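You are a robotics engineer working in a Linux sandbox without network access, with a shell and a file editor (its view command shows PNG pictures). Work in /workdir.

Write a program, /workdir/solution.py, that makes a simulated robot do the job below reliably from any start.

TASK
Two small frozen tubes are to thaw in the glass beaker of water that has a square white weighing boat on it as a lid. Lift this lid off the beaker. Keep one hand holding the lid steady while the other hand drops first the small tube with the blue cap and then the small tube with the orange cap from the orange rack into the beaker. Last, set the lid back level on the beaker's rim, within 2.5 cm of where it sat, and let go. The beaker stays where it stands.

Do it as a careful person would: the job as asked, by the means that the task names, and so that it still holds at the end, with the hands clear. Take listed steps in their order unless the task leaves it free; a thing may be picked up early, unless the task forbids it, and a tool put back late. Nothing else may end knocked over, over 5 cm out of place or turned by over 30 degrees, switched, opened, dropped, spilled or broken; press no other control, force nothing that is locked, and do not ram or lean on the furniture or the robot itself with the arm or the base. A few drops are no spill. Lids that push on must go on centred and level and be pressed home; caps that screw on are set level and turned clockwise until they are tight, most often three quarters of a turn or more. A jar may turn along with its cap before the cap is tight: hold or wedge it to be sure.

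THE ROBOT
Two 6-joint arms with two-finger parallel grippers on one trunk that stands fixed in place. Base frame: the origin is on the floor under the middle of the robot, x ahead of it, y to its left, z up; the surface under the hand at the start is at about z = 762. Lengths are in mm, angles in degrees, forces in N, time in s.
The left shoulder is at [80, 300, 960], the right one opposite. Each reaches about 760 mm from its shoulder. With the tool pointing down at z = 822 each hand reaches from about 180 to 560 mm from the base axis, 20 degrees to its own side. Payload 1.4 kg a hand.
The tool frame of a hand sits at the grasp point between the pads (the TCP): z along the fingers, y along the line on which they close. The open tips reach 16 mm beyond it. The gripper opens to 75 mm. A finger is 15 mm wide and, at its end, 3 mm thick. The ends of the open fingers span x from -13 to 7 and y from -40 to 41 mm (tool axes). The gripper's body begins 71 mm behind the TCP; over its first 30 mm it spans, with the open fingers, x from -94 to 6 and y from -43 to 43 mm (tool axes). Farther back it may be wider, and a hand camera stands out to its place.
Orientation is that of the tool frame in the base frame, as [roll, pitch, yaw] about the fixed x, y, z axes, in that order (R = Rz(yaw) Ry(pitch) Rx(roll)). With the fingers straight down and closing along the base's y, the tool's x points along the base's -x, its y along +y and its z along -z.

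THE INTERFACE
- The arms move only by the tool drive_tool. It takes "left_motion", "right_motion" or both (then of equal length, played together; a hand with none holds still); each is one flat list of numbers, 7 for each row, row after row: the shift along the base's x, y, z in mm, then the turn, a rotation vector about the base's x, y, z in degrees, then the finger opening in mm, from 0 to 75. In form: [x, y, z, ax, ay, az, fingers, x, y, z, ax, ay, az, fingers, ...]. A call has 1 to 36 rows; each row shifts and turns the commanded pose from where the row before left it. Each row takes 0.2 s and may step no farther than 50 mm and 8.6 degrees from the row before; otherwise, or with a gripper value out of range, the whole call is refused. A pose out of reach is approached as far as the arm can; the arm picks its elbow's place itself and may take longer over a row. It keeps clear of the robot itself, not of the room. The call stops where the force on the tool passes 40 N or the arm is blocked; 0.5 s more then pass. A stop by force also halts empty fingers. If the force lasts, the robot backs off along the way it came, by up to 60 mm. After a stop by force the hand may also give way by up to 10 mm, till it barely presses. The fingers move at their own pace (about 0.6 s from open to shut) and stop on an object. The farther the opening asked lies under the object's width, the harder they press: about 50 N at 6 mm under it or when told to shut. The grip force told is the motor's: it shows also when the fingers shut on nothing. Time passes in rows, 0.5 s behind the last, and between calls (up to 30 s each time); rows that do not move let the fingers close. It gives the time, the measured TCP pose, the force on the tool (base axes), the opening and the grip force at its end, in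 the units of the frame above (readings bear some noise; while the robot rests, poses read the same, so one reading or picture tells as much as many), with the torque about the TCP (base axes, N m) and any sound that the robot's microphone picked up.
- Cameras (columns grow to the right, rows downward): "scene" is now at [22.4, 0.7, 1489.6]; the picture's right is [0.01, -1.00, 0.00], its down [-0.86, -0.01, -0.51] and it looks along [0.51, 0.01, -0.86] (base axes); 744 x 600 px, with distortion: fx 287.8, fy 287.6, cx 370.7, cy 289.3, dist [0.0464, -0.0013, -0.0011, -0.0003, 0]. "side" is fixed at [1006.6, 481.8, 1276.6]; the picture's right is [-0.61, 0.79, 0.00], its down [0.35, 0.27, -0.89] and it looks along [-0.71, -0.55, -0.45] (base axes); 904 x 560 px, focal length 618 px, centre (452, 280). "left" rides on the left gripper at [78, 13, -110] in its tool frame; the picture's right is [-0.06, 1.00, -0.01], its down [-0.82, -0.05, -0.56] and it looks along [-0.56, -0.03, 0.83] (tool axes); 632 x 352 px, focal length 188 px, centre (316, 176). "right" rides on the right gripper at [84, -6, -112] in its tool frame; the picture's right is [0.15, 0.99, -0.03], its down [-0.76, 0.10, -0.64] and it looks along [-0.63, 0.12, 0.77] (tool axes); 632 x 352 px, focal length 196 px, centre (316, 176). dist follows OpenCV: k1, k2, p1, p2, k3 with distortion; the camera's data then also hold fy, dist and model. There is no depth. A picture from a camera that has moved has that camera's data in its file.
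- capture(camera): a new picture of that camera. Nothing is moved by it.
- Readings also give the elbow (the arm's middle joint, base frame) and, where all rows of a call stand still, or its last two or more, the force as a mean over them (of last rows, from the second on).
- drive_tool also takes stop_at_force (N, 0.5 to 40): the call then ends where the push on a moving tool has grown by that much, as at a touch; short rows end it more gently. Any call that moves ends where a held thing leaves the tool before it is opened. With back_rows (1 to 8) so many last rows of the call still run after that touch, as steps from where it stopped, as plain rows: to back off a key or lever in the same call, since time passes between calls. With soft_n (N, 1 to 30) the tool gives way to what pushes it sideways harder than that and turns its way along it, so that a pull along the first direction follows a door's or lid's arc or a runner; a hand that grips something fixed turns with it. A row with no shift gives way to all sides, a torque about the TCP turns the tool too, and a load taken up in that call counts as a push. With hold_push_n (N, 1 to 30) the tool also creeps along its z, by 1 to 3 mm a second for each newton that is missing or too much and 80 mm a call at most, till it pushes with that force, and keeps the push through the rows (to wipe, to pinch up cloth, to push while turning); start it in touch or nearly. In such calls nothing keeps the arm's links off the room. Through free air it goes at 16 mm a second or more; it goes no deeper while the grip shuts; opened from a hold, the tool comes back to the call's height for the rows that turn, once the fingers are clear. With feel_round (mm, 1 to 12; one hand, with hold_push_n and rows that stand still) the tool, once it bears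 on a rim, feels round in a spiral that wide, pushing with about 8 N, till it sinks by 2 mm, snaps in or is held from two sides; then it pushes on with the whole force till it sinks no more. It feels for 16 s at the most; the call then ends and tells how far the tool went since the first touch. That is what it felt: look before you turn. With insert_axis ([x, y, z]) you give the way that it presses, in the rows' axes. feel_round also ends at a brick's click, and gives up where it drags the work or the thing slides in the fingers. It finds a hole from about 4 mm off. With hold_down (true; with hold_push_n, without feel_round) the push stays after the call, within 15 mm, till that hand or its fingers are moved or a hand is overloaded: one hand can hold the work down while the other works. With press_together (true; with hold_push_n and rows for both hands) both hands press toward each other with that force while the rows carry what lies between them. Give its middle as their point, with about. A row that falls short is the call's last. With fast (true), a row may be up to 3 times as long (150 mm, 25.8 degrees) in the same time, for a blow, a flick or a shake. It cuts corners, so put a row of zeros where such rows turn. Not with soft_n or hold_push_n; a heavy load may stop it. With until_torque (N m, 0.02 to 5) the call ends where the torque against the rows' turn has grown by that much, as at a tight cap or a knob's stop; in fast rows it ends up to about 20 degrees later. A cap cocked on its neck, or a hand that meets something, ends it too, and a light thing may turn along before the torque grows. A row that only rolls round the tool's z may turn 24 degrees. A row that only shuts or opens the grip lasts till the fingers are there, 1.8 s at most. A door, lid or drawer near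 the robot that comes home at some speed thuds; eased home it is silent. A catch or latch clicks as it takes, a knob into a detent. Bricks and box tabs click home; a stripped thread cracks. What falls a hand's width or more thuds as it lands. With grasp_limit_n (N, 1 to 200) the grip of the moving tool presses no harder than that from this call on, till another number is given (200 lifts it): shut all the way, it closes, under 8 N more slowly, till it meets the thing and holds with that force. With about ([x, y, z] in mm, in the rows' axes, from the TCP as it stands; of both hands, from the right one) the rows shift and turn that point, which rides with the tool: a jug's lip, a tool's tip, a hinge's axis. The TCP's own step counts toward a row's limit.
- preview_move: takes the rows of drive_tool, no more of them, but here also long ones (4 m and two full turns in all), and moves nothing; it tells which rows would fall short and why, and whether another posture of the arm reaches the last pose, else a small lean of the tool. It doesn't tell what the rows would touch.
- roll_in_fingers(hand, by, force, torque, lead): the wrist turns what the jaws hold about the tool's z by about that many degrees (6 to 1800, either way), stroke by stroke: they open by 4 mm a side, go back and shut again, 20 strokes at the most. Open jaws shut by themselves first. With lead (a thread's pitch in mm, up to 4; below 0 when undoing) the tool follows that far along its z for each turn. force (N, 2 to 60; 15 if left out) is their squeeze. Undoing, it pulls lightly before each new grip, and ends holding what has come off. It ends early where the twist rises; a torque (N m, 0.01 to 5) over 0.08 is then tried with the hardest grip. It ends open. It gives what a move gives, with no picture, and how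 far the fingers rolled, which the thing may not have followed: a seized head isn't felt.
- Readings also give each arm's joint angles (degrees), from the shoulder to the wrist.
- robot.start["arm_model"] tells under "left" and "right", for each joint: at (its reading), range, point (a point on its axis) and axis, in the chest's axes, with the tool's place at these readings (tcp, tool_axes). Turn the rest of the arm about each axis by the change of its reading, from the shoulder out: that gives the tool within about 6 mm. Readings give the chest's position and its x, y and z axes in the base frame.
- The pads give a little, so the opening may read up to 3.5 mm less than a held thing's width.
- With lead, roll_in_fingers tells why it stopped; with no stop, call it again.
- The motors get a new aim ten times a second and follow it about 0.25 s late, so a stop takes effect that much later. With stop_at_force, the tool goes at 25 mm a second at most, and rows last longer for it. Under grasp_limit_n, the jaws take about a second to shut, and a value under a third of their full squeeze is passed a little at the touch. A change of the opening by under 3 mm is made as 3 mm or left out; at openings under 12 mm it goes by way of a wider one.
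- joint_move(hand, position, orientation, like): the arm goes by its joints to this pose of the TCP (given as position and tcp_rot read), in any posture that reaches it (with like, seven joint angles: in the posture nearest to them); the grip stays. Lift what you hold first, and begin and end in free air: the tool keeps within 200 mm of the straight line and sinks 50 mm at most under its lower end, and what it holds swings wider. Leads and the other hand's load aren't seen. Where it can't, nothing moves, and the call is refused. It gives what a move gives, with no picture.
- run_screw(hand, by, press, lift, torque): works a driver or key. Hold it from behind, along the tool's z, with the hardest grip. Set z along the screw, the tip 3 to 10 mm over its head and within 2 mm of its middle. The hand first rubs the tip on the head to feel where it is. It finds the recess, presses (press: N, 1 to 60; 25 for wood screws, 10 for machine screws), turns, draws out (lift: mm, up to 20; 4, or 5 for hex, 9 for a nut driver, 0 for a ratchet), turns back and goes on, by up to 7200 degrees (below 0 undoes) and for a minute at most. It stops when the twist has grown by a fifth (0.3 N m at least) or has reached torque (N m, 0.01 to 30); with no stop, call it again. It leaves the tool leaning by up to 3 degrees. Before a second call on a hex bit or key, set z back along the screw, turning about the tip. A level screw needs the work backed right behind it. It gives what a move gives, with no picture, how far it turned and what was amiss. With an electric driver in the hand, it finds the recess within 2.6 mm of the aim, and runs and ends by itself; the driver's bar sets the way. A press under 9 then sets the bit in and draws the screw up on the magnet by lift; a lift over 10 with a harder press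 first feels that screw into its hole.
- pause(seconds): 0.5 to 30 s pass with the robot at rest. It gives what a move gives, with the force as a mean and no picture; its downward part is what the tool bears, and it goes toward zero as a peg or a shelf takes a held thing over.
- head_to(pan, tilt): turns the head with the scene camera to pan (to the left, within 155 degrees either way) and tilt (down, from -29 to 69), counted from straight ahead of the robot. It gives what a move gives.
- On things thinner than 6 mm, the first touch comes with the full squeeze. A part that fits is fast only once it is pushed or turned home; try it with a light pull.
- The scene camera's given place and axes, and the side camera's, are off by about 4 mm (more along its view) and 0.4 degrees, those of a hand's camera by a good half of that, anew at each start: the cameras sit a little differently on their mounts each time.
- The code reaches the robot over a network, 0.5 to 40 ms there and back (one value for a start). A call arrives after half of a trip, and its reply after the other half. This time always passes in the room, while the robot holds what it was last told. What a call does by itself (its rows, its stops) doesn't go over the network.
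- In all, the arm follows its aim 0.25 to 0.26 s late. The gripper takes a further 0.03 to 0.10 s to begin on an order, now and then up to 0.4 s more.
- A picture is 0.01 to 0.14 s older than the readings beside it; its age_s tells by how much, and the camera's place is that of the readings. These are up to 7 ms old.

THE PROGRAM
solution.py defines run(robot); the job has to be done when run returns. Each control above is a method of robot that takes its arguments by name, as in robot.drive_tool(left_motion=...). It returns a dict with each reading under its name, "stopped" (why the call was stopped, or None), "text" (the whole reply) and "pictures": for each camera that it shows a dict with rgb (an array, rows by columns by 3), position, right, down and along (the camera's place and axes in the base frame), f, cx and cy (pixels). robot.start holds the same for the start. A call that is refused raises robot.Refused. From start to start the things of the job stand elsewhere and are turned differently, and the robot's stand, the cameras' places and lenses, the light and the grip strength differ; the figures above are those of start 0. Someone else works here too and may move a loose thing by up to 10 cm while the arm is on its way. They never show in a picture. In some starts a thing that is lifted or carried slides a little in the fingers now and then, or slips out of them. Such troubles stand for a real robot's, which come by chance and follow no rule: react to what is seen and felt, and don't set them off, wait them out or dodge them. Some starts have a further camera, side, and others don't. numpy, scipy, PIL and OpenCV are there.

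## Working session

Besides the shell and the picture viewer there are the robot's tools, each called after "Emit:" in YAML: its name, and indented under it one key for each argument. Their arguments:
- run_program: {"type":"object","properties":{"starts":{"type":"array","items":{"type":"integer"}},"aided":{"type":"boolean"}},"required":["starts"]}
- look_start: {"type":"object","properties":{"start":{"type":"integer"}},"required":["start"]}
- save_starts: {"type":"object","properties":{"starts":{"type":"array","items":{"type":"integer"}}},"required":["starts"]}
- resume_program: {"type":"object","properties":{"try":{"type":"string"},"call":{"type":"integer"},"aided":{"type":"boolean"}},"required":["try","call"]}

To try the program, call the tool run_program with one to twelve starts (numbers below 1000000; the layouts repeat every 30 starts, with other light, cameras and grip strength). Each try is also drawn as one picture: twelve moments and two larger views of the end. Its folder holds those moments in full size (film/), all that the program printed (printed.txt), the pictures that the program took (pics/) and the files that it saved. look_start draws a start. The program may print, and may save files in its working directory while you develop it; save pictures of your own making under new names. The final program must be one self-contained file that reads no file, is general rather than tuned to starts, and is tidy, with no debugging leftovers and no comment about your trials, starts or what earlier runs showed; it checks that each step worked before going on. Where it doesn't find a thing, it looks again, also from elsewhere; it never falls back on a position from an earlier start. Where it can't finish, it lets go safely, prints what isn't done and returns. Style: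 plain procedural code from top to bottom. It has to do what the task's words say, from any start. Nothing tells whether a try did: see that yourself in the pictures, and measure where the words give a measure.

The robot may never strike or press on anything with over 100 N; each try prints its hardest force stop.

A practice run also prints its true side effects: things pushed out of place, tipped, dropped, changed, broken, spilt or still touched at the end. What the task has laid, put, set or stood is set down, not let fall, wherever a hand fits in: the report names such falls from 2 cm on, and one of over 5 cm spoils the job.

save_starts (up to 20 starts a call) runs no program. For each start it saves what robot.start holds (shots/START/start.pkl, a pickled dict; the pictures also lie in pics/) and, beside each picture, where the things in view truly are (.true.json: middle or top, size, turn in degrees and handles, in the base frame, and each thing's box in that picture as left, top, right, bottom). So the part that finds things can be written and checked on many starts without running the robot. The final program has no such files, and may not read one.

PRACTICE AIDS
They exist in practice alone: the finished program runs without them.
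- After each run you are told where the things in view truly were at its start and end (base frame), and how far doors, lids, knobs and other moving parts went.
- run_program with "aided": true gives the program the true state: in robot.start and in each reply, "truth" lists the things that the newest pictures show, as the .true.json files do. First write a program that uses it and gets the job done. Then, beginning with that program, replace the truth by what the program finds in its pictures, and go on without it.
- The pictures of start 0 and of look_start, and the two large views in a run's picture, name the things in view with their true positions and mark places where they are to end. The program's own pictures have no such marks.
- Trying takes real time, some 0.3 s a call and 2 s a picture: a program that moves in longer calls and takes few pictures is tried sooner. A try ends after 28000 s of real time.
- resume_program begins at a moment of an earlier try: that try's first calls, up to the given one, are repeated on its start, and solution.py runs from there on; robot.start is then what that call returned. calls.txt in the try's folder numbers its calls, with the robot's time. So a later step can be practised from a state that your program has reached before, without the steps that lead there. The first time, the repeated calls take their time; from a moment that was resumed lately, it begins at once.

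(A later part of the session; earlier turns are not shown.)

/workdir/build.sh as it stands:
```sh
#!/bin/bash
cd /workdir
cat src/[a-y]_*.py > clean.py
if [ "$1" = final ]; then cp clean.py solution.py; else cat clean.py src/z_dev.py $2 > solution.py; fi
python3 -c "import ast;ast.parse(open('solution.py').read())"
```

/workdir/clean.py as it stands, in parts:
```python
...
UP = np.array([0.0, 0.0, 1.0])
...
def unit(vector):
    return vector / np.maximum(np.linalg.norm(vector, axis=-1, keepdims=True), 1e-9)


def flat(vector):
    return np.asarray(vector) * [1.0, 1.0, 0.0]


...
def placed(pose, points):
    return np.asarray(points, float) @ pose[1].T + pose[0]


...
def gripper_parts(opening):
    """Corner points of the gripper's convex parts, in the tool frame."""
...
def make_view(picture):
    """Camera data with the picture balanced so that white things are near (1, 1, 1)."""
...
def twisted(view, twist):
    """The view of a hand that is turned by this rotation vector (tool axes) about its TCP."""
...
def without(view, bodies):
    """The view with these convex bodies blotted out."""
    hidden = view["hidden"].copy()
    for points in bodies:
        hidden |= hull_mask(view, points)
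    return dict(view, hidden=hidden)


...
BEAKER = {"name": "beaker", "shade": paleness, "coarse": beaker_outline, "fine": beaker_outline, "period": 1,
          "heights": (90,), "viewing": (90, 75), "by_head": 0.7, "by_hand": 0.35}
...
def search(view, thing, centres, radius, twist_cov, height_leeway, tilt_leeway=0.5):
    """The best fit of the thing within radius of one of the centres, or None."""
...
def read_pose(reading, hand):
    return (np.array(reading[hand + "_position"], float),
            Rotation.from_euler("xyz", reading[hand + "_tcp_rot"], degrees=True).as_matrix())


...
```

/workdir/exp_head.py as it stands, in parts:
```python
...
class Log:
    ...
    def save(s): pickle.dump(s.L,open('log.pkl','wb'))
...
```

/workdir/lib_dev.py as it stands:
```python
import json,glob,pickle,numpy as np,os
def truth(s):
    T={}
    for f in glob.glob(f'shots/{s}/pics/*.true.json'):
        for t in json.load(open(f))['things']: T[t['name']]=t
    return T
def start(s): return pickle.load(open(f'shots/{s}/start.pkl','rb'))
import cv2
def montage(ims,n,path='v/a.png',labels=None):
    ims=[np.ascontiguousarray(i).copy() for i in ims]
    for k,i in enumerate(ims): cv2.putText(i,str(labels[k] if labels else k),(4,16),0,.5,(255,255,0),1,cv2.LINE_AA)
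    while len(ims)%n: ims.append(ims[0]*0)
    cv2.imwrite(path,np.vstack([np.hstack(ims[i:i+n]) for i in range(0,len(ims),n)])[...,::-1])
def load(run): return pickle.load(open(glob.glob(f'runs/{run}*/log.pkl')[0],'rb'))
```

View /workdir/runs/021_start23/film.png

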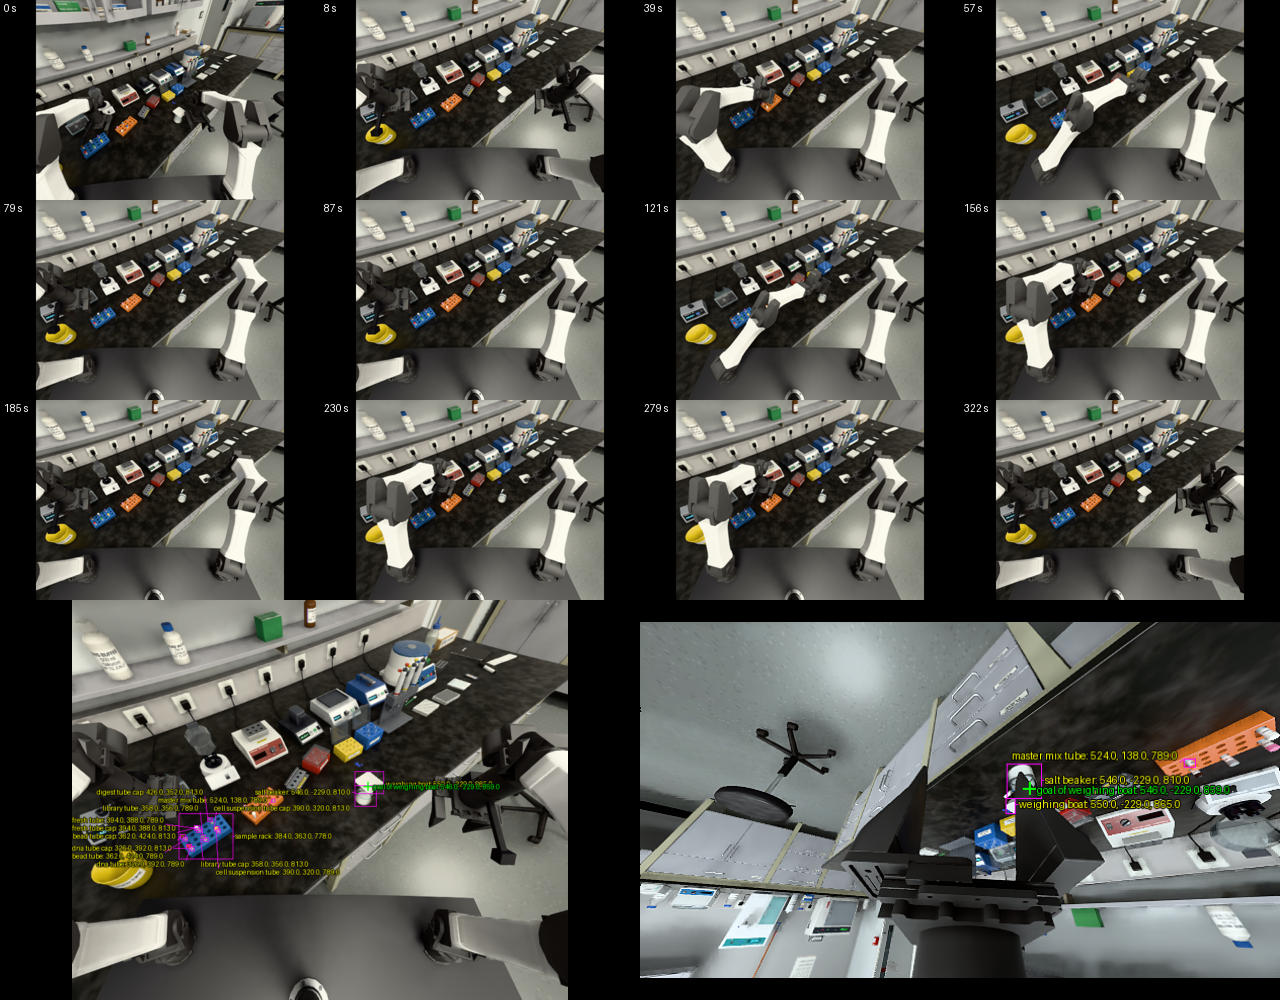

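```bash
cd /workdir/runs/021_start23 && ls . pics film | head -150 && cat calls.txt | cut -c1-220 | head -70
```

```text
.:
calls.txt
film
film.png
pics
printed.txt
solution.py

film:
00_0s.png
01_8s.png
02_39s.png
03_57s.png
04_79s.png
05_87s.png
06_121s.png
07_156s.png
08_185s.png
09_230s.png
10_279s.png
11_322s.png

pics:
000_left.json
000_left.png
000_right.json
000_right.png
000_scene.json
000_scene.png
000_side.json
000_side.png
005_scene.json
005_scene.png
006_scene.json
006_scene.png
007_scene.json
007_scene.png
009_right.json
009_right.png
012_right.json
012_right.png
014_right.json
014_right.png
016_right.json
016_right.png
020_right.json
020_right.png
024_left.json
024_left.png
027_left.json
027_left.png
029_left.json
029_left.png
032_left.json
032_left.png
038_left.json
038_left.png
042_left.json
042_left.png
048_left.json
048_left.png
051_left.json
051_left.png
054_scene.json
054_scene.png
055_scene.json
055_scene.png
057_left.json
057_left.png
060_scene.json
060_scene.png
063_left.json
063_left.png
066_left.json
066_left.png
068_scene.json
068_scene.png
071_left.json
071_left.png
074_left.json
074_left.png
076_scene.json
076_scene.png
079_left.json
079_left.png
082_left.json
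082_left.png
084_scene.json
084_scene.png
087_left.json
087_left.png
090_left.json
090_left.png
092_scene.json
092_scene.png
094_left.json
094_left.png
097_left.json
097_left.png
099_scene.json
099_scene.png
101_left.json
101_left.png
104_left.json
104_left.png
106_scene.json
106_scene.png
108_left.json
108_left.png
111_left.json
111_left.png
113_scene.json
113_scene.png
115_left.json
115_left.png
118_left.json
118_left.png
120_scene.json
120_scene.png
122_left.json
122_left.png
126_right.json
126_right.png
128_right.json
128_right.png
130_right.json
130_right.png
133_right.json
133_right.png
1 2.8 s drive_tool
2 5.7 s drive_tool
3 6.9 s head_to
4 6.9 s capture
5 7.6 s capture
6 8.0 s capture
7 11.6 s drive_tool
8 11.6 s capture
9 18.6 s drive_tool
10 18.6 s capture
11 20.7 s drive_tool
12 20.8 s capture
13 22.9 s drive_tool
14 22.9 s capture
15 25.9 s drive_tool
16 28.0 s drive_tool
17 28.0 s capture
18 32.4 s drive_tool
19 35.9 s drive_tool
20 36.0 s capture
21 39.4 s drive_tool
22 39.4 s capture
23 42.0 s drive_tool
24 42.1 s capture
25 44.6 s drive_tool
26 44.6 s capture
27 47.6 s drive_tool
28 50.2 s drive_tool
29 56.7 s drive_tool
30 56.7 s capture
31 59.8 s drive_tool
32 62.3 s drive_tool
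33 62.3 s capture
34 64.2 s drive_tool
35 65.6 s drive_tool
36 67.7 s drive_tool
37 70.6 s drive_tool
38 70.6 s capture
39 73.0 s drive_tool
40 73.0 s capture
41 78.6 s drive_tool
42 78.6 s capture
43 78.8 s capture
44 82.4 s drive_tool
45 82.4 s capture
46 86.9 s drive_tool
47 86.9 s capture
48 96.5 s drive_tool
49 96.5 s capture
50 107.2 s drive_tool
51 107.2 s capture
52 111.5 s drive_tool
53 111.5 s capture
54 121.0 s drive_tool
55 121.0 s capture
56 131.2 s drive_tool
57 131.2 s capture
58 135.7 s drive_tool
59 135.7 s capture
60 145.3 s drive_tool
61 145.3 s capture
62 155.9 s drive_tool
63 155.9 s capture
64 160.4 s drive_tool
65 160.4 s capture
66 169.9 s drive_tool
67 169.9 s capture
68 180.3 s drive_tool
69 180.4 s capture
70 184.6 s drive_tool
```

```bash
cd /workdir/runs/021_start23 && python3 -c "
from PIL import Image
names=['029_left','032_left','038_left','042_left','048_left','051_left']
ims=[Image.open(f'pics/{n}.png').convert('RGB') for n in names]
w,h=ims[0].size
s=1.4
W,H=int(w*s),int(h*s)
o=Image.new('RGB',(2*W,3*H))
for k,i in enumerate(ims): o.paste(i.resize((W,H),Image.LANCZOS),((k%2)*W,(k//2)*H))
o.save('/workdir/v23.png')
"
```

```text
(no output)
```

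View /workdir/v23.png

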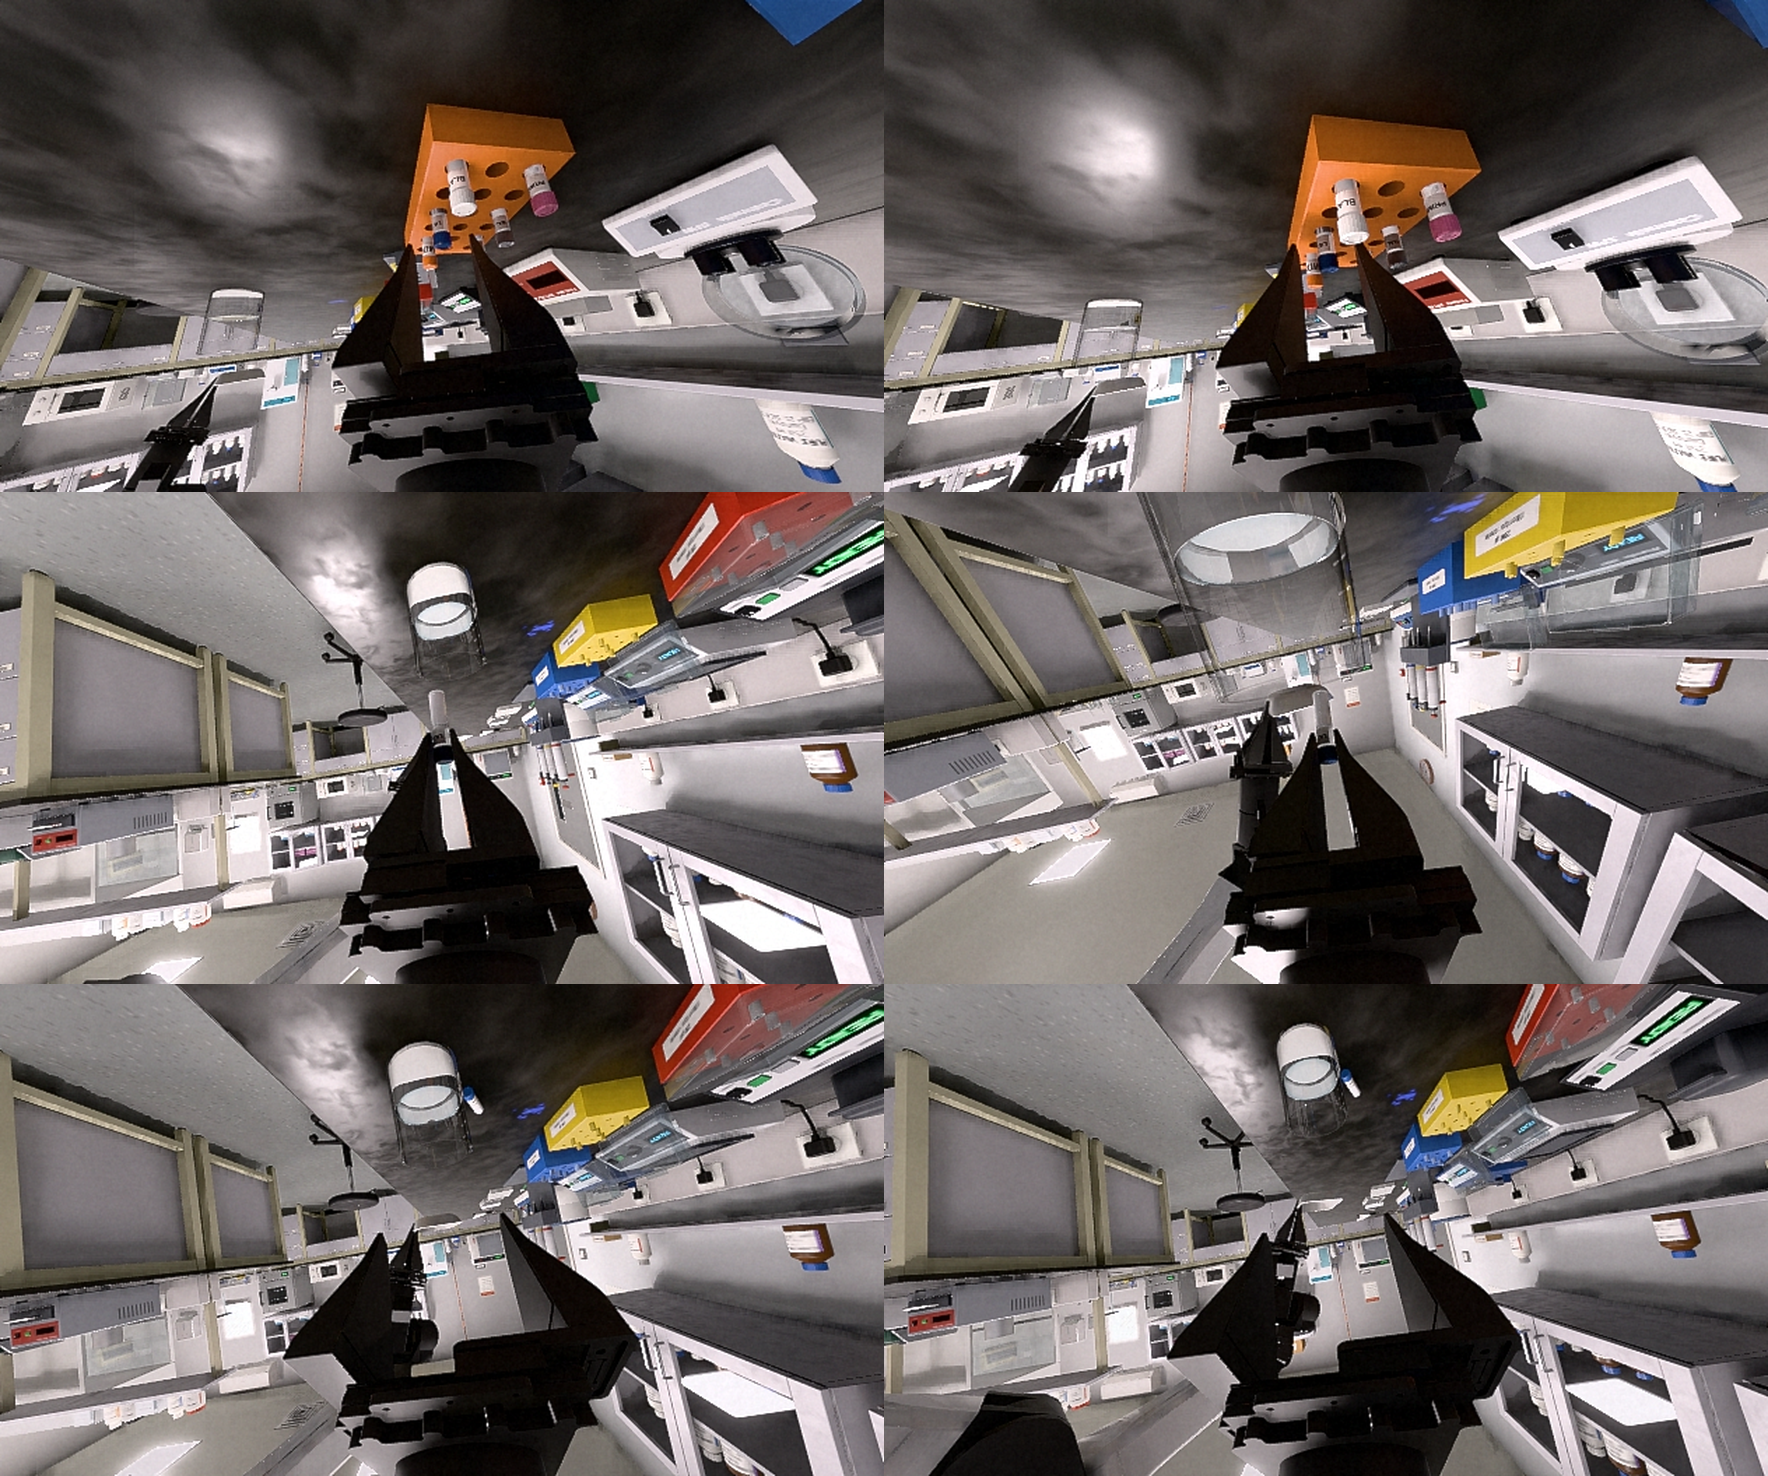

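```bash
cd /workdir && cat src/z_dev.py && cat t_drop.py && cat show.py | head -60 && cat runs/021_start23/pics/042_left.json && cat runs/021_start23/pics/038_left.json && cat ed.py && ls
```

```text
import pickle as _pickle, traceback as _tb
np.set_printoptions(precision=1,suppress=True,linewidth=220)
class _Log:
    def __init__(s,r): s.r=r; s.start=r.start; s.Refused=r.Refused; s.L=[('start',{},r.start)]
    def __getattr__(s,n):
        def f(**k):
            o=getattr(s.r,n)(**k); s.L.append((n,k,o))
            odd=[l for l in o['text'].split('\n') if not l.startswith(('t:','left_','right_','chest','head pan','taken','left joints','right joints','stops so far','stopped in'))]
            if odd or o.get('stopped'): _say('  !!',o.get('stopped'),odd)
            return o
        return f
_G={}
def _say(*a):
    print(' '.join(' '.join(str(x) for x in (f"[{len(_G['r'].L)-1}]",)+a).split()).replace('[ ','['),file=_G['f'],flush=True)
def _wrap(name,after):
    fn=globals().get(name)
    if fn is None: return
    def w(*a,**k):
        r=fn(*a,**k); after(r,*a,**k); return r
    globals()[name]=w
def _ps(p): return f"{p[0]} y{heading_of(p[1][:,0]):.0f} t{tilt_of(p[1]):.0f}"
def _a_move(r,rig,arm,poses,*a,**k):
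    n=arm['name']; _say('move',n,rig['reading']['t'],'to',poses[-1][0],'p',round(180-tilt_of(poses[-1][1])),'err',hand_pose(rig,arm)[0]-poses[-1][0],'w',finger_gap(rig,arm))
def _a_fit(r,view,shade,thing,guess,*a,**k):
    if r:
        v=twisted(view,r['twist']); r['uv']=project(v,placed(r['pose'],outline_in(v,thing['fine'],r['pose'])[0]))
        _G['fits'].append((len(_G['r'].L)-1,[thing['name'].upper()],r['score'],r['uv'],r['pose']))
def _scores(): return [round(f[2]*100) for f in _G['fits'] if f[0]==len(_G['r'].L)-1]
_wrap('move',_a_move); _wrap('fit_thing',_a_fit)
_wrap('note_fit',lambda r,rig,arm,thing,fit:_say('seen',arm['name'],thing['name'],_ps(fit['pose']),round(fit['score']*100),'tw',arm['twist'],_scores()))
_wrap('survey',lambda r,rig,thing:_say('survey',thing['name'],_ps(rig['seen'][thing['name']]),_scores()))
_wrap('look_at_held_lid',lambda r,rig,arm:_say('held',_ps(composed(r['tool'],arm['load'])),arm['load'][0],_scores()))
_wrap('set_fingers',lambda r,rig,arm,*a,**k:_say('fingers',arm['name'],a,finger_gap(rig,arm),rig['reading'][arm['name']+'_gripper_force']))
_wrap('read_rack',lambda r,view,rack,*a:_say('caps',[(*np.round(c)[:2].astype(int).tolist(),int(100*k.max()*tint(k,'blue')),int(100*k.max()*tint(k,'orange'))) for c,k in r]))
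_wrap('shows_cap_in_water',lambda r,view,b,c:_say('in water',c,r))
_wrap('look_into_beaker',lambda r,*a:_say('into',r,_scores()))
_wrap('check_beaker',lambda r,rig,arm,v:_say('checked',max([f for f in _G['fits'][-4:] if f[1]==['BEAKER']],key=lambda f:f[2])[4][0]-known_pose(rig,arm,BEAKER)[0],_scores()[7:]))
def _a_lying(r,view,colour,*a):
    _say('lying',colour,r and (r[0],round(heading_of(r[1][:,2]))))
    if r: _G['fits'].append((len(_G['r'].L)-1,['TUBE%d'%r[0][2]],0,project(view,placed(r,tube_points())),r))
_wrap('lying_tube',_a_lying)
_init=Setback.__init__
def _si(self,*a): _init(self,*a); _say('SETBACK',*a,_scores())
Setback.__init__=_si
_run=run
def run(robot):
    _G.update(r=_Log(robot),f=open('dev.txt','w'),fits=[])
    try: _run(_G['r'])
    except Exception: _say(_tb.format_exc()); print(_tb.format_exc()[-400:])
    _pickle.dump(_G['r'].L,open('log.pkl','wb')); _pickle.dump(_G['fits'],open('fits.pkl','wb'))
from lib_dev import *
from clean import *
import sys
for d in sorted(glob.glob('runs/0*')):
    if d[5:8] not in sys.argv[1:] or not os.path.exists(d+'/log.pkl'): continue
    L=pickle.load(open(d+'/log.pkl','rb')); T={}; out=[]; k=0
    for i,(n,a,o) in enumerate(L):
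        for t in o.get('truth',[]): T[t['name']]=np.array(t['centre'],float)
        if n=='capture' and a['camera']=='left' and i+1<len(L) and L[i+1][1].get('left_motion',[0]*7)[6]==24 and L[i-1][2].get('left_width',75)<15 and 'salt beaker' in T:
            b=T['salt beaker']; nm=max(('frozen buffer tube','master mix tube'),key=lambda n:T.get(n,np.zeros(3))[2]); e=T[nm]-b
            u=unit(flat(b-[60,300,0])); s=np.cross(UP,u)
            out.append(f"{nm[0]} r{e@u:.0f} l{e@s-(5 if nm[0]=='f' else -5):.0f} z{e[2]-45:.0f}")
    if out: print(d[5:].replace('start',''),*out,end=' | ')
from lib_dev import *
import sys
from clean import *
# usage: show.py run [calls...]
run=sys.argv[1]; L=load(run); F=pickle.load(open(glob.glob(f'runs/{run}*/fits.pkl')[0],'rb'))
want=[int(a) for a in sys.argv[2:]]; ims=[];lab=[]
first=min(f[0] for f in F if f[1]==['LID']); lid=max([f for f in F if f[1]==['LID'] and f[0]==first],key=lambda f:f[2])[4][0]
W,H=380,280
for i,(n,k,o) in enumerate(L):
    if n!='capture' or (want and i not in want): continue
    c=k['camera']; p=o['pictures'][c]; v=make_view(p)
    if c=='side': m=project(v,lid); K=1.3*np.linalg.norm(lid-v['position'])/p['f']
    elif c=='scene': m=project(v,lid+[0,60,-60]); K=.6*900/p['f']
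    else: m=np.array([310,105]); K=-1.35
    im=cv2.warpAffine(p['rgb'],np.array([[K,0,W/2-K*m[0]],[0,K,H/2-K*m[1]]]),(W,H),flags=cv2.INTER_CUBIC)
    for kind in set(str(f[1]) for f in F if f[0]==i):
        f=max([f for f in F if f[0]==i and str(f[1])==kind],key=lambda f:f[2])
        for u in (f[3]-m)*K+[W/2,H/2]: cv2.circle(im,(int(u[0]*8),int(u[1]*8)),5,(0,255,0),-1,cv2.LINE_AA,3)
    ims.append(im); lab.append(f'{i} {c}')
montage(ims,min(5,len(ims)),labels=lab)
{"position": [489.1, -121.7, 835.2], "right": [0.7658, 0.631, 0.1238], "down": [-0.284, 0.1592, 0.9455], "along": [0.5769, -0.7592, 0.3011], "f": 169.3, "cx": 316.0, "cy": 176.0, "age_s": 0.035}{"position": [399.5, -46.3, 945.6], "right": [0.8131, 0.5773, 0.0745], "down": [0.0432, -0.1876, 0.9813], "along": [0.5805, -0.7947, -0.1774], "f": 169.3, "cx": 316.0, "cy": 176.0, "age_s": 0.053}import re
def sub(path,old,new):
    path='src/'+path; s=open(path).read(); assert s.count(old)==1,(path,old,s.count(old)); open(path,'w').write(s.replace(old,new))
def func(path,name,new):
    path='src/'+path; s=open(path).read()
    a=s.index('def %s('%name); m=re.search(r'\n\n\n(?=\S)|\n*\Z',s[a:]); open(path,'w').write(s[:a]+new.strip('\n')+s[a+m.start():])
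A,B,C,D,E,F='a_geometry.py','b_vision.py','c_motion.py','d_looking.py','e_planning.py','f_job.py'
an1.py
an10.py
an11.py
an12.py
an13.py
an2.py
an3.py
an4.py
an5.py
an6.py
an7.py
an8.py
an9.py
bench.pkl
build.sh
clean.py
drop.pkl
ed.py
exp1.py
exp2.py
exp3.py
exp_head.py
inj.sh
inject.py
kin.py
lib_dev.py
mkbench.py
mkdrop.py
pics
runs
scan.py
shots
show.py
sol_v.py
solution.py
src
src_v1
src_v2
src_v3
src_v4
start0
t_depth.py
t_drop.py
t_drop2.py
t_false.py
t_hb.py
t_lying.py
t_place.py
t_scene.py
t_search.py
t_seat.py
t_water.py
tr.py
tr2.py
v
v23.png
vis.py
```

```bash
cd /workdir && cp solution.py final_v4.py && ./build.sh
```

```text
(no output)
```

Emit:
run_program:
  starts: [23]
  aided: true

```text
start 23: the program ran to its end; ended at 352 s after 109 calls; force stops 0; side effects: none; picture: runs/022_start23/film.png
truly, at the start (base frame, mm): weighing boat middle [546.0, -229.0, 865.0], turned 126.0 degrees; frozen buffer tube middle [487.0, 168.0, 789.0], turned -45.0 degrees; salt beaker middle [546.0, -229.0, 810.0], turned 126.0 degrees; master mix tube middle [524.0, 137.0, 789.0], turned -114.0 degrees; cell suspension tube cap middle [390.0, 320.0, 813.0], turned -36.0 degrees; digest tube cap middle [426.0, 352.0, 813.0], turned -72.0 degrees; library tube cap middle [358.0, 356.0, 813.0], turned -30.0 degrees; cell suspension tube middle [390.0, 320.0, 789.0], turned -36.0 degrees; fresh tube cap middle [394.0, 388.0, 813.0], turned -66.0 degrees; digest tube middle [426.0, 352.0, 789.0], turned -72.0 degrees; library tube middle [358.0, 356.0, 789.0], turned -30.0 degrees; sample rack middle [384.0, 363.0, 778.0], turned -49.0 degrees; primer tube cap middle [482.0, 236.0, 813.0], turned -51.0 degrees; fresh tube middle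 [394.0, 388.0, 789.0], turned -66.0 degrees; dna tube cap middle [326.0, 392.0, 813.0], turned -74.0 degrees; water blank tube cap middle [451.0, 199.0, 813.0], turned -65.0 degrees
truly, at the end (base frame, mm): weighing boat middle [547.0, -228.0, 865.0], turned 127.0 degrees; frozen buffer tube middle [686.0, -230.0, 771.0], turned 160.0 degrees; salt beaker middle [546.0, -229.0, 810.0], turned 127.0 degrees; master mix tube middle [524.0, 137.0, 789.0], turned -114.0 degrees; dna tube cap middle [326.0, 392.0, 813.0], turned -74.0 degrees; library tube cap middle [358.0, 356.0, 813.0], turned -30.0 degrees; bead tube cap middle [362.0, 424.0, 813.0], turned -60.0 degrees; cell suspension tube cap middle [390.0, 320.0, 813.0], turned -36.0 degrees; fresh tube cap middle [394.0, 388.0, 813.0], turned -66.0 degrees; dna tube middle [326.0, 392.0, 789.0], turned -74.0 degrees; library tube middle [358.0, 356.0, 789.0], turned -30.0 degrees; digest tube cap middle [426.0, 352.0, 813.0], turned -72.0 degrees; bead tube middle [362.0, 424.0, 789.0], turned -60.0 degrees; cell suspension tube middle [390.0, 320.0, 789.0], turned -36.0 degrees; fresh tube middle [394.0, 388.0, 789.0], turned -66.0 degrees; sample rack middle [384.0, 363.0, 778.0], turned -49.0 degrees
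truly, parts that move: small tip box lid turns from 0 (shut) to 115 (open) degrees: -0 at the start, -0 to -0 on the way, -0 at the end; medium tip box lid turns from 0 (shut) to 115 (open) degrees: 105.1 at the start, 105.1 to 105.1 on the way, 105.1 at the end
Setback: the tube with the blue cap does not show in the beaker
Setback: the tube lies where the hand cannot take it
Setback: the tube lies where the hand cannot take it
Setback: the tube lies where the hand cannot take it
Setback: the tube lies where the hand cannot take it
Setback: the tube lies where the hand cannot take it
Setback: the tube lies where the hand cannot take it
Setback: the tube lies where the hand cannot take it
Setback: the tube lies where the hand cannot take it
Setback: the tube lies where the hand cannot take it
Not done: the tube with the blue cap is not in the beaker; the tube with the orange cap is not in the beaker
```

```bash
cd /workdir && head -62 runs/022_start23/dev.txt | cut -c1-200; python3 - <<'E'
from lib_dev import *
from clean import *
L=pickle.load(open('runs/022_start23/log.pkl','rb'))
for i,(n,a,o) in enumerate(L[:42]):
    if n=='capture' and a['camera']=='left':
        T={t['name']:t for t in o.get('truth',[])}
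        print(i,o['left_position'],o['left_tcp_rot'],o['left_joint angles'],{k:np.round(T[k]['centre']) for k in T if k.startswith(('frozen','salt','reagent'))})
E
```

```text
[1] move left 2.8 to [294.9 349.9 1012. ] p 15 err [-1.2 -0.2 -0.9] w 75.1
[2] move right 5.7 to [294.9 -349.9 1012. ] p 15 err [-1.6 0.4 -0.8] w 75.1
[4] survey rack [517.7 177.2 788. ] y140 t0 [97, 59, 56, 32]
[5] survey lid [553.4 -234.3 872. ] y37 t0 [100, 62, 51, 59]
[7] move right 11.8 to [513.7 -239.6 937. ] p 15 err [-1.1 -2.6 0.7] w 75.1
[8] seen right lid [546.6 -231.3 883.8] y34 t0 89 tw [2.2 3. -0.5] [87, 88, 41, 27, 84, 84, 42, 27, 89, 28, 14, 51]
[9] move right 18.9 to [499.6 -261.6 924.7] p 24 err [-1.3 1. 0.1] w 33.1
[10] seen right lid [545.8 -231.7 886.7] y34 t0 94 tw [3.9 1.1 -0.2] [94, 95, 29, 24, 94]
[11] move right 21.1 to [506.6 -257.5 906.5] p 24 err [-1.6 -1.2 -1.2] w 33.1
[12] seen right lid [546.1 -233. 886.8] y35 t0 97 tw [3.8 0.6 -0.4] [97, 98, 36, 37, 49]
[13] move right 23.4 to [514.1 -254.1 886.3] p 24 err [-1.2 0.1 -0.9] w 33.1
[14] seen right lid [546.1 -232.2 887. ] y35 t0 98 tw [3.8 0.4 -0.4] [98, 98, 43, 39, 32]
[15] fingers right (0.0,) 2.3 13.7
[16] move right 28.5 to [513.1 -254.3 915.5] p 24 err [-0.8 0.6 -1.5] w 2.3
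[17] held [542.6 -233.9 916.5] y35 t1 [0.5 34.3 11.8] [97, 89, 91, 38, 34, 23, 30]
[18] move right 32.9 to [611.1 -414.9 915. ] p 23 err [-0.5 -0.4 3.5] w 2.3
[19] move left 36.4 to [479.1 187.6 900. ] p 15 err [-0.3 0.1 0.8] w 75.1
[20] seen left rack [507. 185.8 789.4] y143 t0 77 tw [-2.8 -4.5 0.8] [77, 45, 47, 43, 76, 43, 46, 38, 77, 44, 75, 44]
[20] caps [(60, 24, 0, 0), (60, -24, 0, 0), (12, 24, 94, 0), (12, -24, 7, 0), (-36, 24, 0, 52), (-36, -24, 0, 6)]
[21] move left 39.6 to [463.6 179.5 853.1] p 35 err [-0.3 -1.3 0.1] w 45.2
[22] seen left rack [507.1 186.6 782.8] y143 t0 78 tw [-3.6 -4.8 1.8] [78, 78, 77, 54, 23]
[23] move left 42.3 to [471.9 177.9 825.2] p 35 err [1.2 -1.2 -0.1] w 36.2
[24] seen left rack [507.6 187.4 782.6] y143 t0 80 tw [-3.6 -4.7 1.8] [80, 80, 79, 53, 51]
[25] move left 44.8 to [480.2 176.4 804.5] p 35 err [-1.3 -0.1 -1.7] w 36.2
[26] move left 46.4 to [480.2 176.4 804.5] p 35 err [-0.6 0. -1.6] w 36.2
[27] seen left rack [507.5 186.5 782.8] y143 t0 75 tw [-3.6 -4.7 1.8] [75, 75, 48, 39, 39]
[28] fingers left (0.0,) 11.6 17.9
[29] move left 52.2 to [479. 177. 842.5] p 35 err [0.6 0. -0.5] w 11.6
[30] move left 58.7 to [485.1 -163.1 928.4] p 50 err [1.6 0.2 0.5] w 11.6
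[31] seen left beaker [578.3 -243.1 853.6] y5 t0 39 tw [-3.6 -4.7 1.8] [28, 30, 39]
[32] move left 61.9 to [571.9 -227.5 923.6] p 77 err [-1.4 0.3 -0. ] w 11.6
[33] move left 64.2 to [571.9 -227.5 887.2] p 77 err [-0.1 0.4 2.3] w 11.6
[34] into [0. 0. 0.] [29, 32, 34]
[35] move left 66.3 to [571.9 -227.5 872.2] p 77 err [0.3 0. 0.8] w 11.6
[36] fingers left (24.0,) 23.5 0.1
[37] move left 69.5 to [571.9 -227.5 923.6] p 77 err [-0.8 1.4 -8.1] w 23.5
[38] move left 72.3 to [499. -159.9 928.6] p 52 err [1.4 -0.5 -1.7] w 74.8
[39] in water blue False
[40] move left 74.7 to [478.2 -138.2 983.6] p 50 err [0.8 0.8 -1.9] w 74.8
[41] in water blue False
[42] move left 80.3 to [294.9 349.9 1012. ] p 15 err [0.6 1. -0.3] w 74.8
[43] survey beaker [553.3 -233.7 852. ] y37 t0 [85, 47, 88, 31]
[44] in water blue False
[44] SETBACK the tube with the blue cap does not show in the beaker []
[45] move left 84.1 to [468.7 196.3 916.4] p 15 err [-0.5 -0.1 1.3] w 74.8
[46] seen left rack [508.6 188.7 791.7] y143 t0 82 tw [-3.5 -4.8 1.8] [82, 51, 51, 15, 79, 54, 48, 31, 82, 50, 51, 14]
[46] caps [(60, 24, 0, 0), (60, -24, 0, 0), (12, -24, 8, 0), (-36, 24, 0, 53), (-36, -24, 0, 4)]
[47] move left 88.6 to [294.9 349.9 1012. ] p 15 err [0. -0.3 0.7] w 74.8
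[48] lying blue None
[48] lying blue (array([692.6, -203.3, 772.2]), 66)
[49] move left 98.3 to [607.7 -157.5 897.2] p 70 err [-0.7 -0.4 5.7] w 74.8
[50] lying blue (array([671.7, -178. , 772.2]), 72)
[50] SETBACK the tube lies where the hand cannot take it [0]
[51] move left 112.0 to [469.7 198.4 933.7] p 15 err [1.1 -0.4 -0.3] w 74.8
[52] seen left rack [509.2 188.5 792.3] y143 t0 82 tw [-3.5 -5. 1.8] [82, 50, 60, 17, 80, 48, 49, 41, 81, 50, 61, 16]
[52] caps [(60, 24, 0, 0), (60, -24, 0, 0), (12, -24, 8, 0), (-36, 24, 0, 49), (-36, -24, 0, 7)]
[53] move left 116.3 to [294.9 349.9 1012. ] p 15 err [0.7 0.1 0.5] w 74.8
[54] lying blue None
[54] lying blue (array([692.6, -201.8, 772.8]), 66)
[55] move left 126.1 to [607.6 -156.1 897.8] p 70 err [-1.1 0.3 3.9] w 74.8
[56] lying blue (array([670.2, -175.7, 772.8]), 78)
[56] SETBACK the tube lies where the hand cannot take it [0]Traceback (most recent call last):
  File "<stdin>", line 7, in <module>
KeyError: 'left_position'
```

```bash
cd /workdir && python3 - <<'E'
from lib_dev import *
from clean import *
L=pickle.load(open('runs/022_start23/log.pkl','rb'))
for i,(n,a,o) in enumerate(L[:42]):
    if 'left_position' in o: r=o
    if n=='capture' and a['camera']=='left':
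        T={t['name']:t for t in o.get('truth',[])}
        print(i,r['left_position'],r['left_tcp_rot'],r['left_joint angles'],{k:np.round(T[k]['centre']) for k in T if k.startswith(('frozen','salt','reagent'))})
E
python3 show.py 022 31 34 39 41; cat lib_dev.py | head -40; cat t_drop2.py mkdrop.py
```

```text
20 [478.8, 187.7, 900.8] [180.0, 15.1, 165.0] [15.0, 33.0, 0.0, 79.2, 52.7, 90.0, 0.0] {'frozen buffer tube': array([487., 168., 789.]), 'salt beaker': array([ 546., -229.,  810.]), 'frozen buffer tube cap': array([487., 168., 813.]), 'reagent rack': array([512., 179., 778.])}
22 [463.3, 178.2, 853.2] [-176.7, 30.7, 164.2] [15.4, 21.5, 0.0, 111.6, 16.3, 86.5, -0.4] {'frozen buffer tube': array([487., 168., 789.]), 'salt beaker': array([ 546., -229.,  810.]), 'frozen buffer tube cap': array([487., 168., 813.]), 'reagent rack': array([512., 179., 778.])}
24 [473.1, 176.7, 825.1] [-175.5, 30.3, 165.2] [14.9, 26.8, 0.0, 111.0, 11.9, 85.5, 0.1] {'frozen buffer tube': array([487., 168., 789.]), 'salt beaker': array([ 546., -229.,  810.]), 'frozen buffer tube cap': array([487., 168., 813.]), 'reagent rack': array([512., 179., 778.])}
27 [479.6, 176.4, 802.9] [-175.2, 30.1, 165.2] [14.5, 30.9, 0.0, 110.5, 8.5, 85.1, -0.3] {'frozen buffer tube': array([487., 168., 789.]), 'salt beaker': array([ 546., -229.,  810.]), 'frozen buffer tube cap': array([487., 168., 813.]), 'reagent rack': array([512., 179., 778.])}
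31 [486.7, -162.9, 928.9] [-174.3, 45.2, 135.3] [46.0, 55.8, 0.0, 43.2, 35.6, 85.3, 0.9] {'frozen buffer tube': array([ 492., -186.,  920.]), 'salt beaker': array([ 546., -229.,  810.]), 'frozen buffer tube cap': array([ 488., -181.,  943.])}
34 [571.8, -227.1, 889.5] [-170.7, 72.5, 139.4] [44.5, 71.4, 0.0, 41.8, -5.8, 84.4, 1.2] {'frozen buffer tube': array([ 576., -251.,  893.]), 'salt beaker': array([ 546., -229.,  810.]), 'frozen buffer tube cap': array([ 565., -239.,  912.])}
39 [500.4, -160.4, 926.9] [-175.0, 47.8, 135.6] [45.0, 55.3, 0.0, 46.2, 30.7, 85.5, 0.4] {'frozen buffer tube': array([ 686., -230.,  771.]), 'salt beaker': array([ 546., -229.,  810.]), 'frozen buffer tube cap': array([ 695., -207.,  771.])}
41 [479.0, -137.4, 981.7] [-175.1, 45.3, 135.4] [45.0, 48.7, 0.0, 44.1, 41.8, 85.4, 0.3] {'frozen buffer tube': array([ 686., -230.,  771.]), 'salt beaker': array([ 546., -229.,  810.]), 'frozen buffer tube cap': array([ 695., -207.,  771.])}
import json,glob,pickle,numpy as np,os
def truth(s):
    T={}
    for f in glob.glob(f'shots/{s}/pics/*.true.json'):
        for t in json.load(open(f))['things']: T[t['name']]=t
    return T
def start(s): return pickle.load(open(f'shots/{s}/start.pkl','rb'))
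import cv2
def montage(ims,n,path='v/a.png',labels=None):
    ims=[np.ascontiguousarray(i).copy() for i in ims]
    for k,i in enumerate(ims): cv2.putText(i,str(labels[k] if labels else k),(4,16),0,.5,(255,255,0),1,cv2.LINE_AA)
    while len(ims)%n: ims.append(ims[0]*0)
    cv2.imwrite(path,np.vstack([np.hstack(ims[i:i+n]) for i in range(0,len(ims),n)])[...,::-1])
def load(run): return pickle.load(open(glob.glob(f'runs/{run}*/log.pkl')[0],'rb'))
from lib_dev import *
from clean import *
D=pickle.load(open('drop.pkl','rb'))
for starts in ((0,),(0,-12,12)):
  for lz in (1.5,6,12):
    for cut in (0,25):
        R=[];S=[]
        for name,v,B,e,u,s,p in D:
            h=v['hidden'].copy(); h[:cut]=1; v=dict(v,hidden=h)
            fs=[fit_thing(v,paleness(v['rgb']),BEAKER,(B+k*s,np.eye(3)),(10,10,lz,.5,.5,1),.02*np.eye(3)) for k in starts]
            f=max([f for f in fs if f],key=lambda f:f['score']); d=f['pose'][0]-B
            R.append([(e+d)@u,(e+d/2)@u,(e+d)@s]); S.append(f['score'])
        print(starts,lz,cut,np.sqrt(np.mean(np.square(R),0)).round(1),np.abs(R).max(0).round(1),np.sort(S)[:4].round(2))
from lib_dev import *
from clean import *
import re
num=lambda s:np.array([float(x) for x in s.split()])
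out=[]
for d in sorted(glob.glob('runs/0*')):
    if d[5:8] not in '009 011 012 013 016 017'.split(): continue
    L=pickle.load(open(d+'/log.pkl','rb')); T={}; txt=open(d+'/dev.txt').read().split('\n')
    for i,(n,a,o) in enumerate(L):
        for t in o.get('truth',[]): T[t['name']]=np.array(t['centre'],float)
        if n=='capture' and a['camera']=='left' and i+1<len(L) and L[i+1][1].get('left_motion',[0]*7)[6]==24 and 11<L[i-1][2].get('left_width',75)<15 and 'salt beaker' in T:
            pre=[l for l in txt if l[:1]=='[' and int(l[1:l.index(']')])<i]
            s=[l for l in pre if 'seen left beaker' in l][-1]; m=[l for l in pre if 'move left' in l][-1]
            B=num(re.search(r'beaker \[(.*?)\]',s)[1]); tw=num(re.search(r'tw \[(.*?)\]',s)[1]); err=num(re.search(r'err \[(.*?)\]',m)[1]); p=int(re.search(r' p (\d+)',m)[1])
            rd=L[i-1][2]; v=make_view(o['pictures']['left']); v['tool']=read_pose(rd,'left')
            v=without(v,placed(v['tool'],gripper_parts(rd['left_width']))); v['hidden']=cv2.dilate(v['hidden'],np.ones((5,5))); v=twisted(v,tw)
            b=T['salt beaker']; nm=max(('frozen buffer tube','master mix tube'),key=lambda n:T.get(n,np.zeros(3))[2]); e=T[nm]-b
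            u=unit(flat(b-[60,300,0])); sd=np.cross(UP,u); e=e-sd*(5 if nm[0]=='f' else -5)-err
            out.append((d[5:].replace('start','')+nm[0],v,B,flat(e),u,sd,p))
pickle.dump(out,open('drop.pkl','wb')); print(len(out))
```

View /workdir/v/a.png

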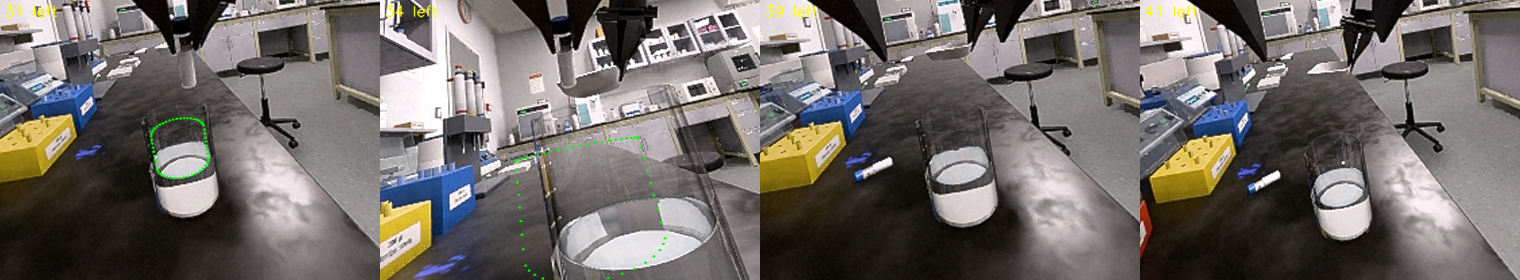

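```bash
cd /workdir && cat > mkbk.py <<'E'
# dataset of the left hand's beaker views with truth
from lib_dev import *
from clean import *
import re
num=lambda s:np.array([float(x) for x in s.split()])
out=[]
for d in sorted(glob.glob('runs/0*')):
    if not os.path.exists(d+'/log.pkl') or not os.path.exists(d+'/dev.txt') or int(d[5:8])<5: continue
    if 'inject' in open(d+'/solution.py').read().lower() or '_INJ' in open(d+'/solution.py').read(): inj=True
    else: inj=False
    L=pickle.load(open(d+'/log.pkl','rb')); T={}; txt=[l for l in open(d+'/dev.txt').read().split('\n') if re.match(r'\[\d+\]',l)]
    seen={int(l[1:l.index(']')]):l for l in txt if 'seen left beaker' in l}
    cur=None
    for i,(n,a,o) in enumerate(L):
        now={t['name']:np.array(t['centre'],float) for t in o.get('truth',[])}; T.update(now)
        if 'left_position' in o: rd=o
        if n!='capture' or a['camera']!='left' or not 10<rd['left_width']<15: continue
        if i in seen:
            s=seen[i]; cur=dict(name=d[5:].replace('start','')+'_%d'%i,B=num(re.search(r'beaker \[(.*?)\]',s)[1]),tw=num(re.search(r'tw \[(.*?)\]',s)[1]),inj=inj,views=[],i=i); out.append(cur)
        elif cur is None or i>cur['i']+7: continue
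        v=make_view(o['pictures']['left']); v['tool']=read_pose(rd,'left')
        v=without(v,placed(v['tool'],gripper_parts(rd['left_width']))); v['hidden']=cv2.dilate(v['hidden'],np.ones((5,5))); v=twisted(v,cur['tw'])
        v['rgb']=v['rgb'].astype(np.float16)
        nm=max(('frozen buffer tube','master mix tube'),key=lambda n:now.get(n,np.zeros(3))[2])
        v['true']=dict(mid=now.get(nm),cap=now.get(nm+' cap'),beaker=T['salt beaker']+45*UP) if 'salt beaker' in T else None
        cur['views'].append(v)
pickle.dump(out,open('bk.pkl','wb')); print(len(out), sum(c['views'][0]['true'] is not None for c in out), sum(len(c['views'])>1 for c in out), sum(c['inj'] for c in out))
print(' '.join(sorted(set(c['name'].rsplit('_',1)[0]+('*' if c['inj'] else '') for c in out if c['views'][0]['true']))))
E
python3 mkbk.py; head -20 inject.py; nproc; free -g | head -2
```

```text
124 62 117 61
009_60* 009_65* 009_67* 009_68* 009_79* 011_61* 011_63* 011_67* 011_70* 011_79* 012_64* 012_79* 013_101* 013_104* 013_92* 013_98* 016_152* 016_154* 016_160* 016_162* 017_152* 017_154* 017_160* 017_162* 017_79* 018_123* 018_160* 018_165* 018_187* 018_60* 018_98* 019_189* 019_193* 019_196* 022_23

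# dev only: open the fingers part way through one carrying move
PLAN=__PLAN__
_drive=drive; _transfer=transfer_tube
def transfer_tube(rig,colour):
    _G['colour']=colour; return _transfer(rig,colour)
def drive(rig,arm,aims):
    key=_G.setdefault('key',min(PLAN,key=lambda k:distance(np.array(k,float),np.r_[rig['seen']['beaker'][0][:2],rig['seen']['rack'][0][:2]]))) if 'beaker' in rig['seen'] else None
    if key and arm['load']:
        what='lid' if arm['name']=='right' else _G['colour']
        n=_G[what]=_G.get(what,0)+1
        for thing,nth,share in PLAN[key]:
            if thing==what and nth==n:
                k=max(int((len(aims)-2)*share),1); rows=[]; last=arm['aim']
                for j,aim in enumerate((aims+aims[-1:]*4)[:k+3]):
                    shift,spin=aim[0]-last[0],turn_of(aim[1]@last[1].T); c=int(max(np.linalg.norm(shift)/48,np.linalg.norm(spin)/8.3))+1
                    rows+=[[*shift/c,*spin/c,(20 if what!='lid' else 30) if j>=k-1 else 0]]*c; last=aim
                rows+=[[0]*6+[rows[-1][6]]]*2
                for r in (rows,[[0]*7]*3): rig['reading']=rig['robot'].drive_tool(grasp_limit_n=SQUEEZE,**{arm['name']+'_motion':np.ravel(r).tolist()})
                arm['aim']=last; arm['last_held']=placed(hand_pose(rig,arm),arm['load'][0])
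2
               total        used        free      shared  buff/cache   available
Mem:               3           0           0           0           2           3
```

```bash
cd /workdir && cat > t_bk.py <<'E'
from lib_dev import *
from clean import *
import clean,sys
np.set_printoptions(precision=1,suppress=True,linewidth=200)
D=pickle.load(open('bk.pkl','rb'))
def f32(v): return dict(v,rgb=v['rgb'].astype(np.float32))
def frame(b):
    u=unit(flat(b-[60,300,0])); return np.array([u,np.cross(UP,u),UP])
def apparent(v):
    t=v['true']
    if t is None or t['cap'] is None: return None
    return placed(v['tool'],[-3,0,2])+t['beaker']-t['cap']
if __name__=='__main__':
  for label,rises,rad,lz,tc in (('old',(0,),35,1.5,.02),('free',(0,-14,14),60,10,.02),('free+tw',(0,-14,14),60,10,4.)):
    R=[];S=[];N=[];Z=[]
    for c in D:
        v=f32(c['views'][0]); A=apparent(v)
        guess=c['B'] if '022' not in c['name'] else np.array([542.7,-225.7,853.4])
        f=search(v,BEAKER,[guess+r*UP for r in rises],rad,tc*np.eye(3),lz)
        if f is None: print('none',c['name']); continue
        S.append(f['score']); Z.append(f['pose'][0][2]-guess[2])
        if A is not None and abs(v['true']['cap'][2]-v['true']['mid'][2])>18: R.append(frame(A)@(f['pose'][0]-A)); N.append(c['name'])
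    R=np.array(R)
    print(label,len(R),'mean',R.mean(0),'sd',R.std(0),'max',np.abs(R).max(0),'scores',np.sort(S)[:6]*100,np.median(S).round(2),'dz',np.percentile(Z,[0,50,100]))
    print('   ',[(N[k],R[k]) for k in np.argsort(-np.linalg.norm(R[:,:2],axis=1))[:4]])
E
time python3 t_bk.py
```

```text
old 58 mean [ 1.9 -2.3 -1.2] sd [6.6 4.6 3.9] max [43.  12.1 11.7] scores [38.6 49.3 49.5 50.  51.8 51.8] 0.7 dz [-0.5  0.1  1.8]
    [('022_23_31', array([43. ,  2.3, 11.7])), ('016_160_32', array([  7.7, -12.1,  -6.6])), ('017_160_33', array([  7.1, -11.8,  -5.1])), ('018_160_30', array([  6.3, -11.9,  -5.4]))]
free 58 mean [-1.2 -2.2  1.6] sd [6.5 4.6 5.7] max [17.2 11.9 13.6] scores [59.5 62.5 62.7 62.9 62.9 64.7] 0.78 dz [-13.2   2.2  15.8]
    [('016_154_77', array([-17.2,  -4.8,  13.6])), ('011_67_46', array([14.9, -1.1, -0.2])), ('013_104_64', array([-13.5,  -4.7,  12.3])), ('017_160_33', array([  5.6, -11.9,  -3.6]))]
free+tw 58 mean [-3.  -2.1 -0.1] sd [7.3 5.8 5.5] max [16.9 16.  11.1] scores [62.5 63.1 63.9 64.2 64.7 68.4] 0.79 dz [-13.4   1.3  13.4]
    [('013_104_64', array([-16.9,  -8. ,  11.1])), ('011_79_70', array([-16.3,  -3.7,   1.8])), ('018_160_30', array([  2.1, -16. ,  -4.9])), ('012_79_82', array([-14.9,  -4.7,   2.2]))]
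real	1m18.293s
user	1m17.293s
sys	0m0.221s
```

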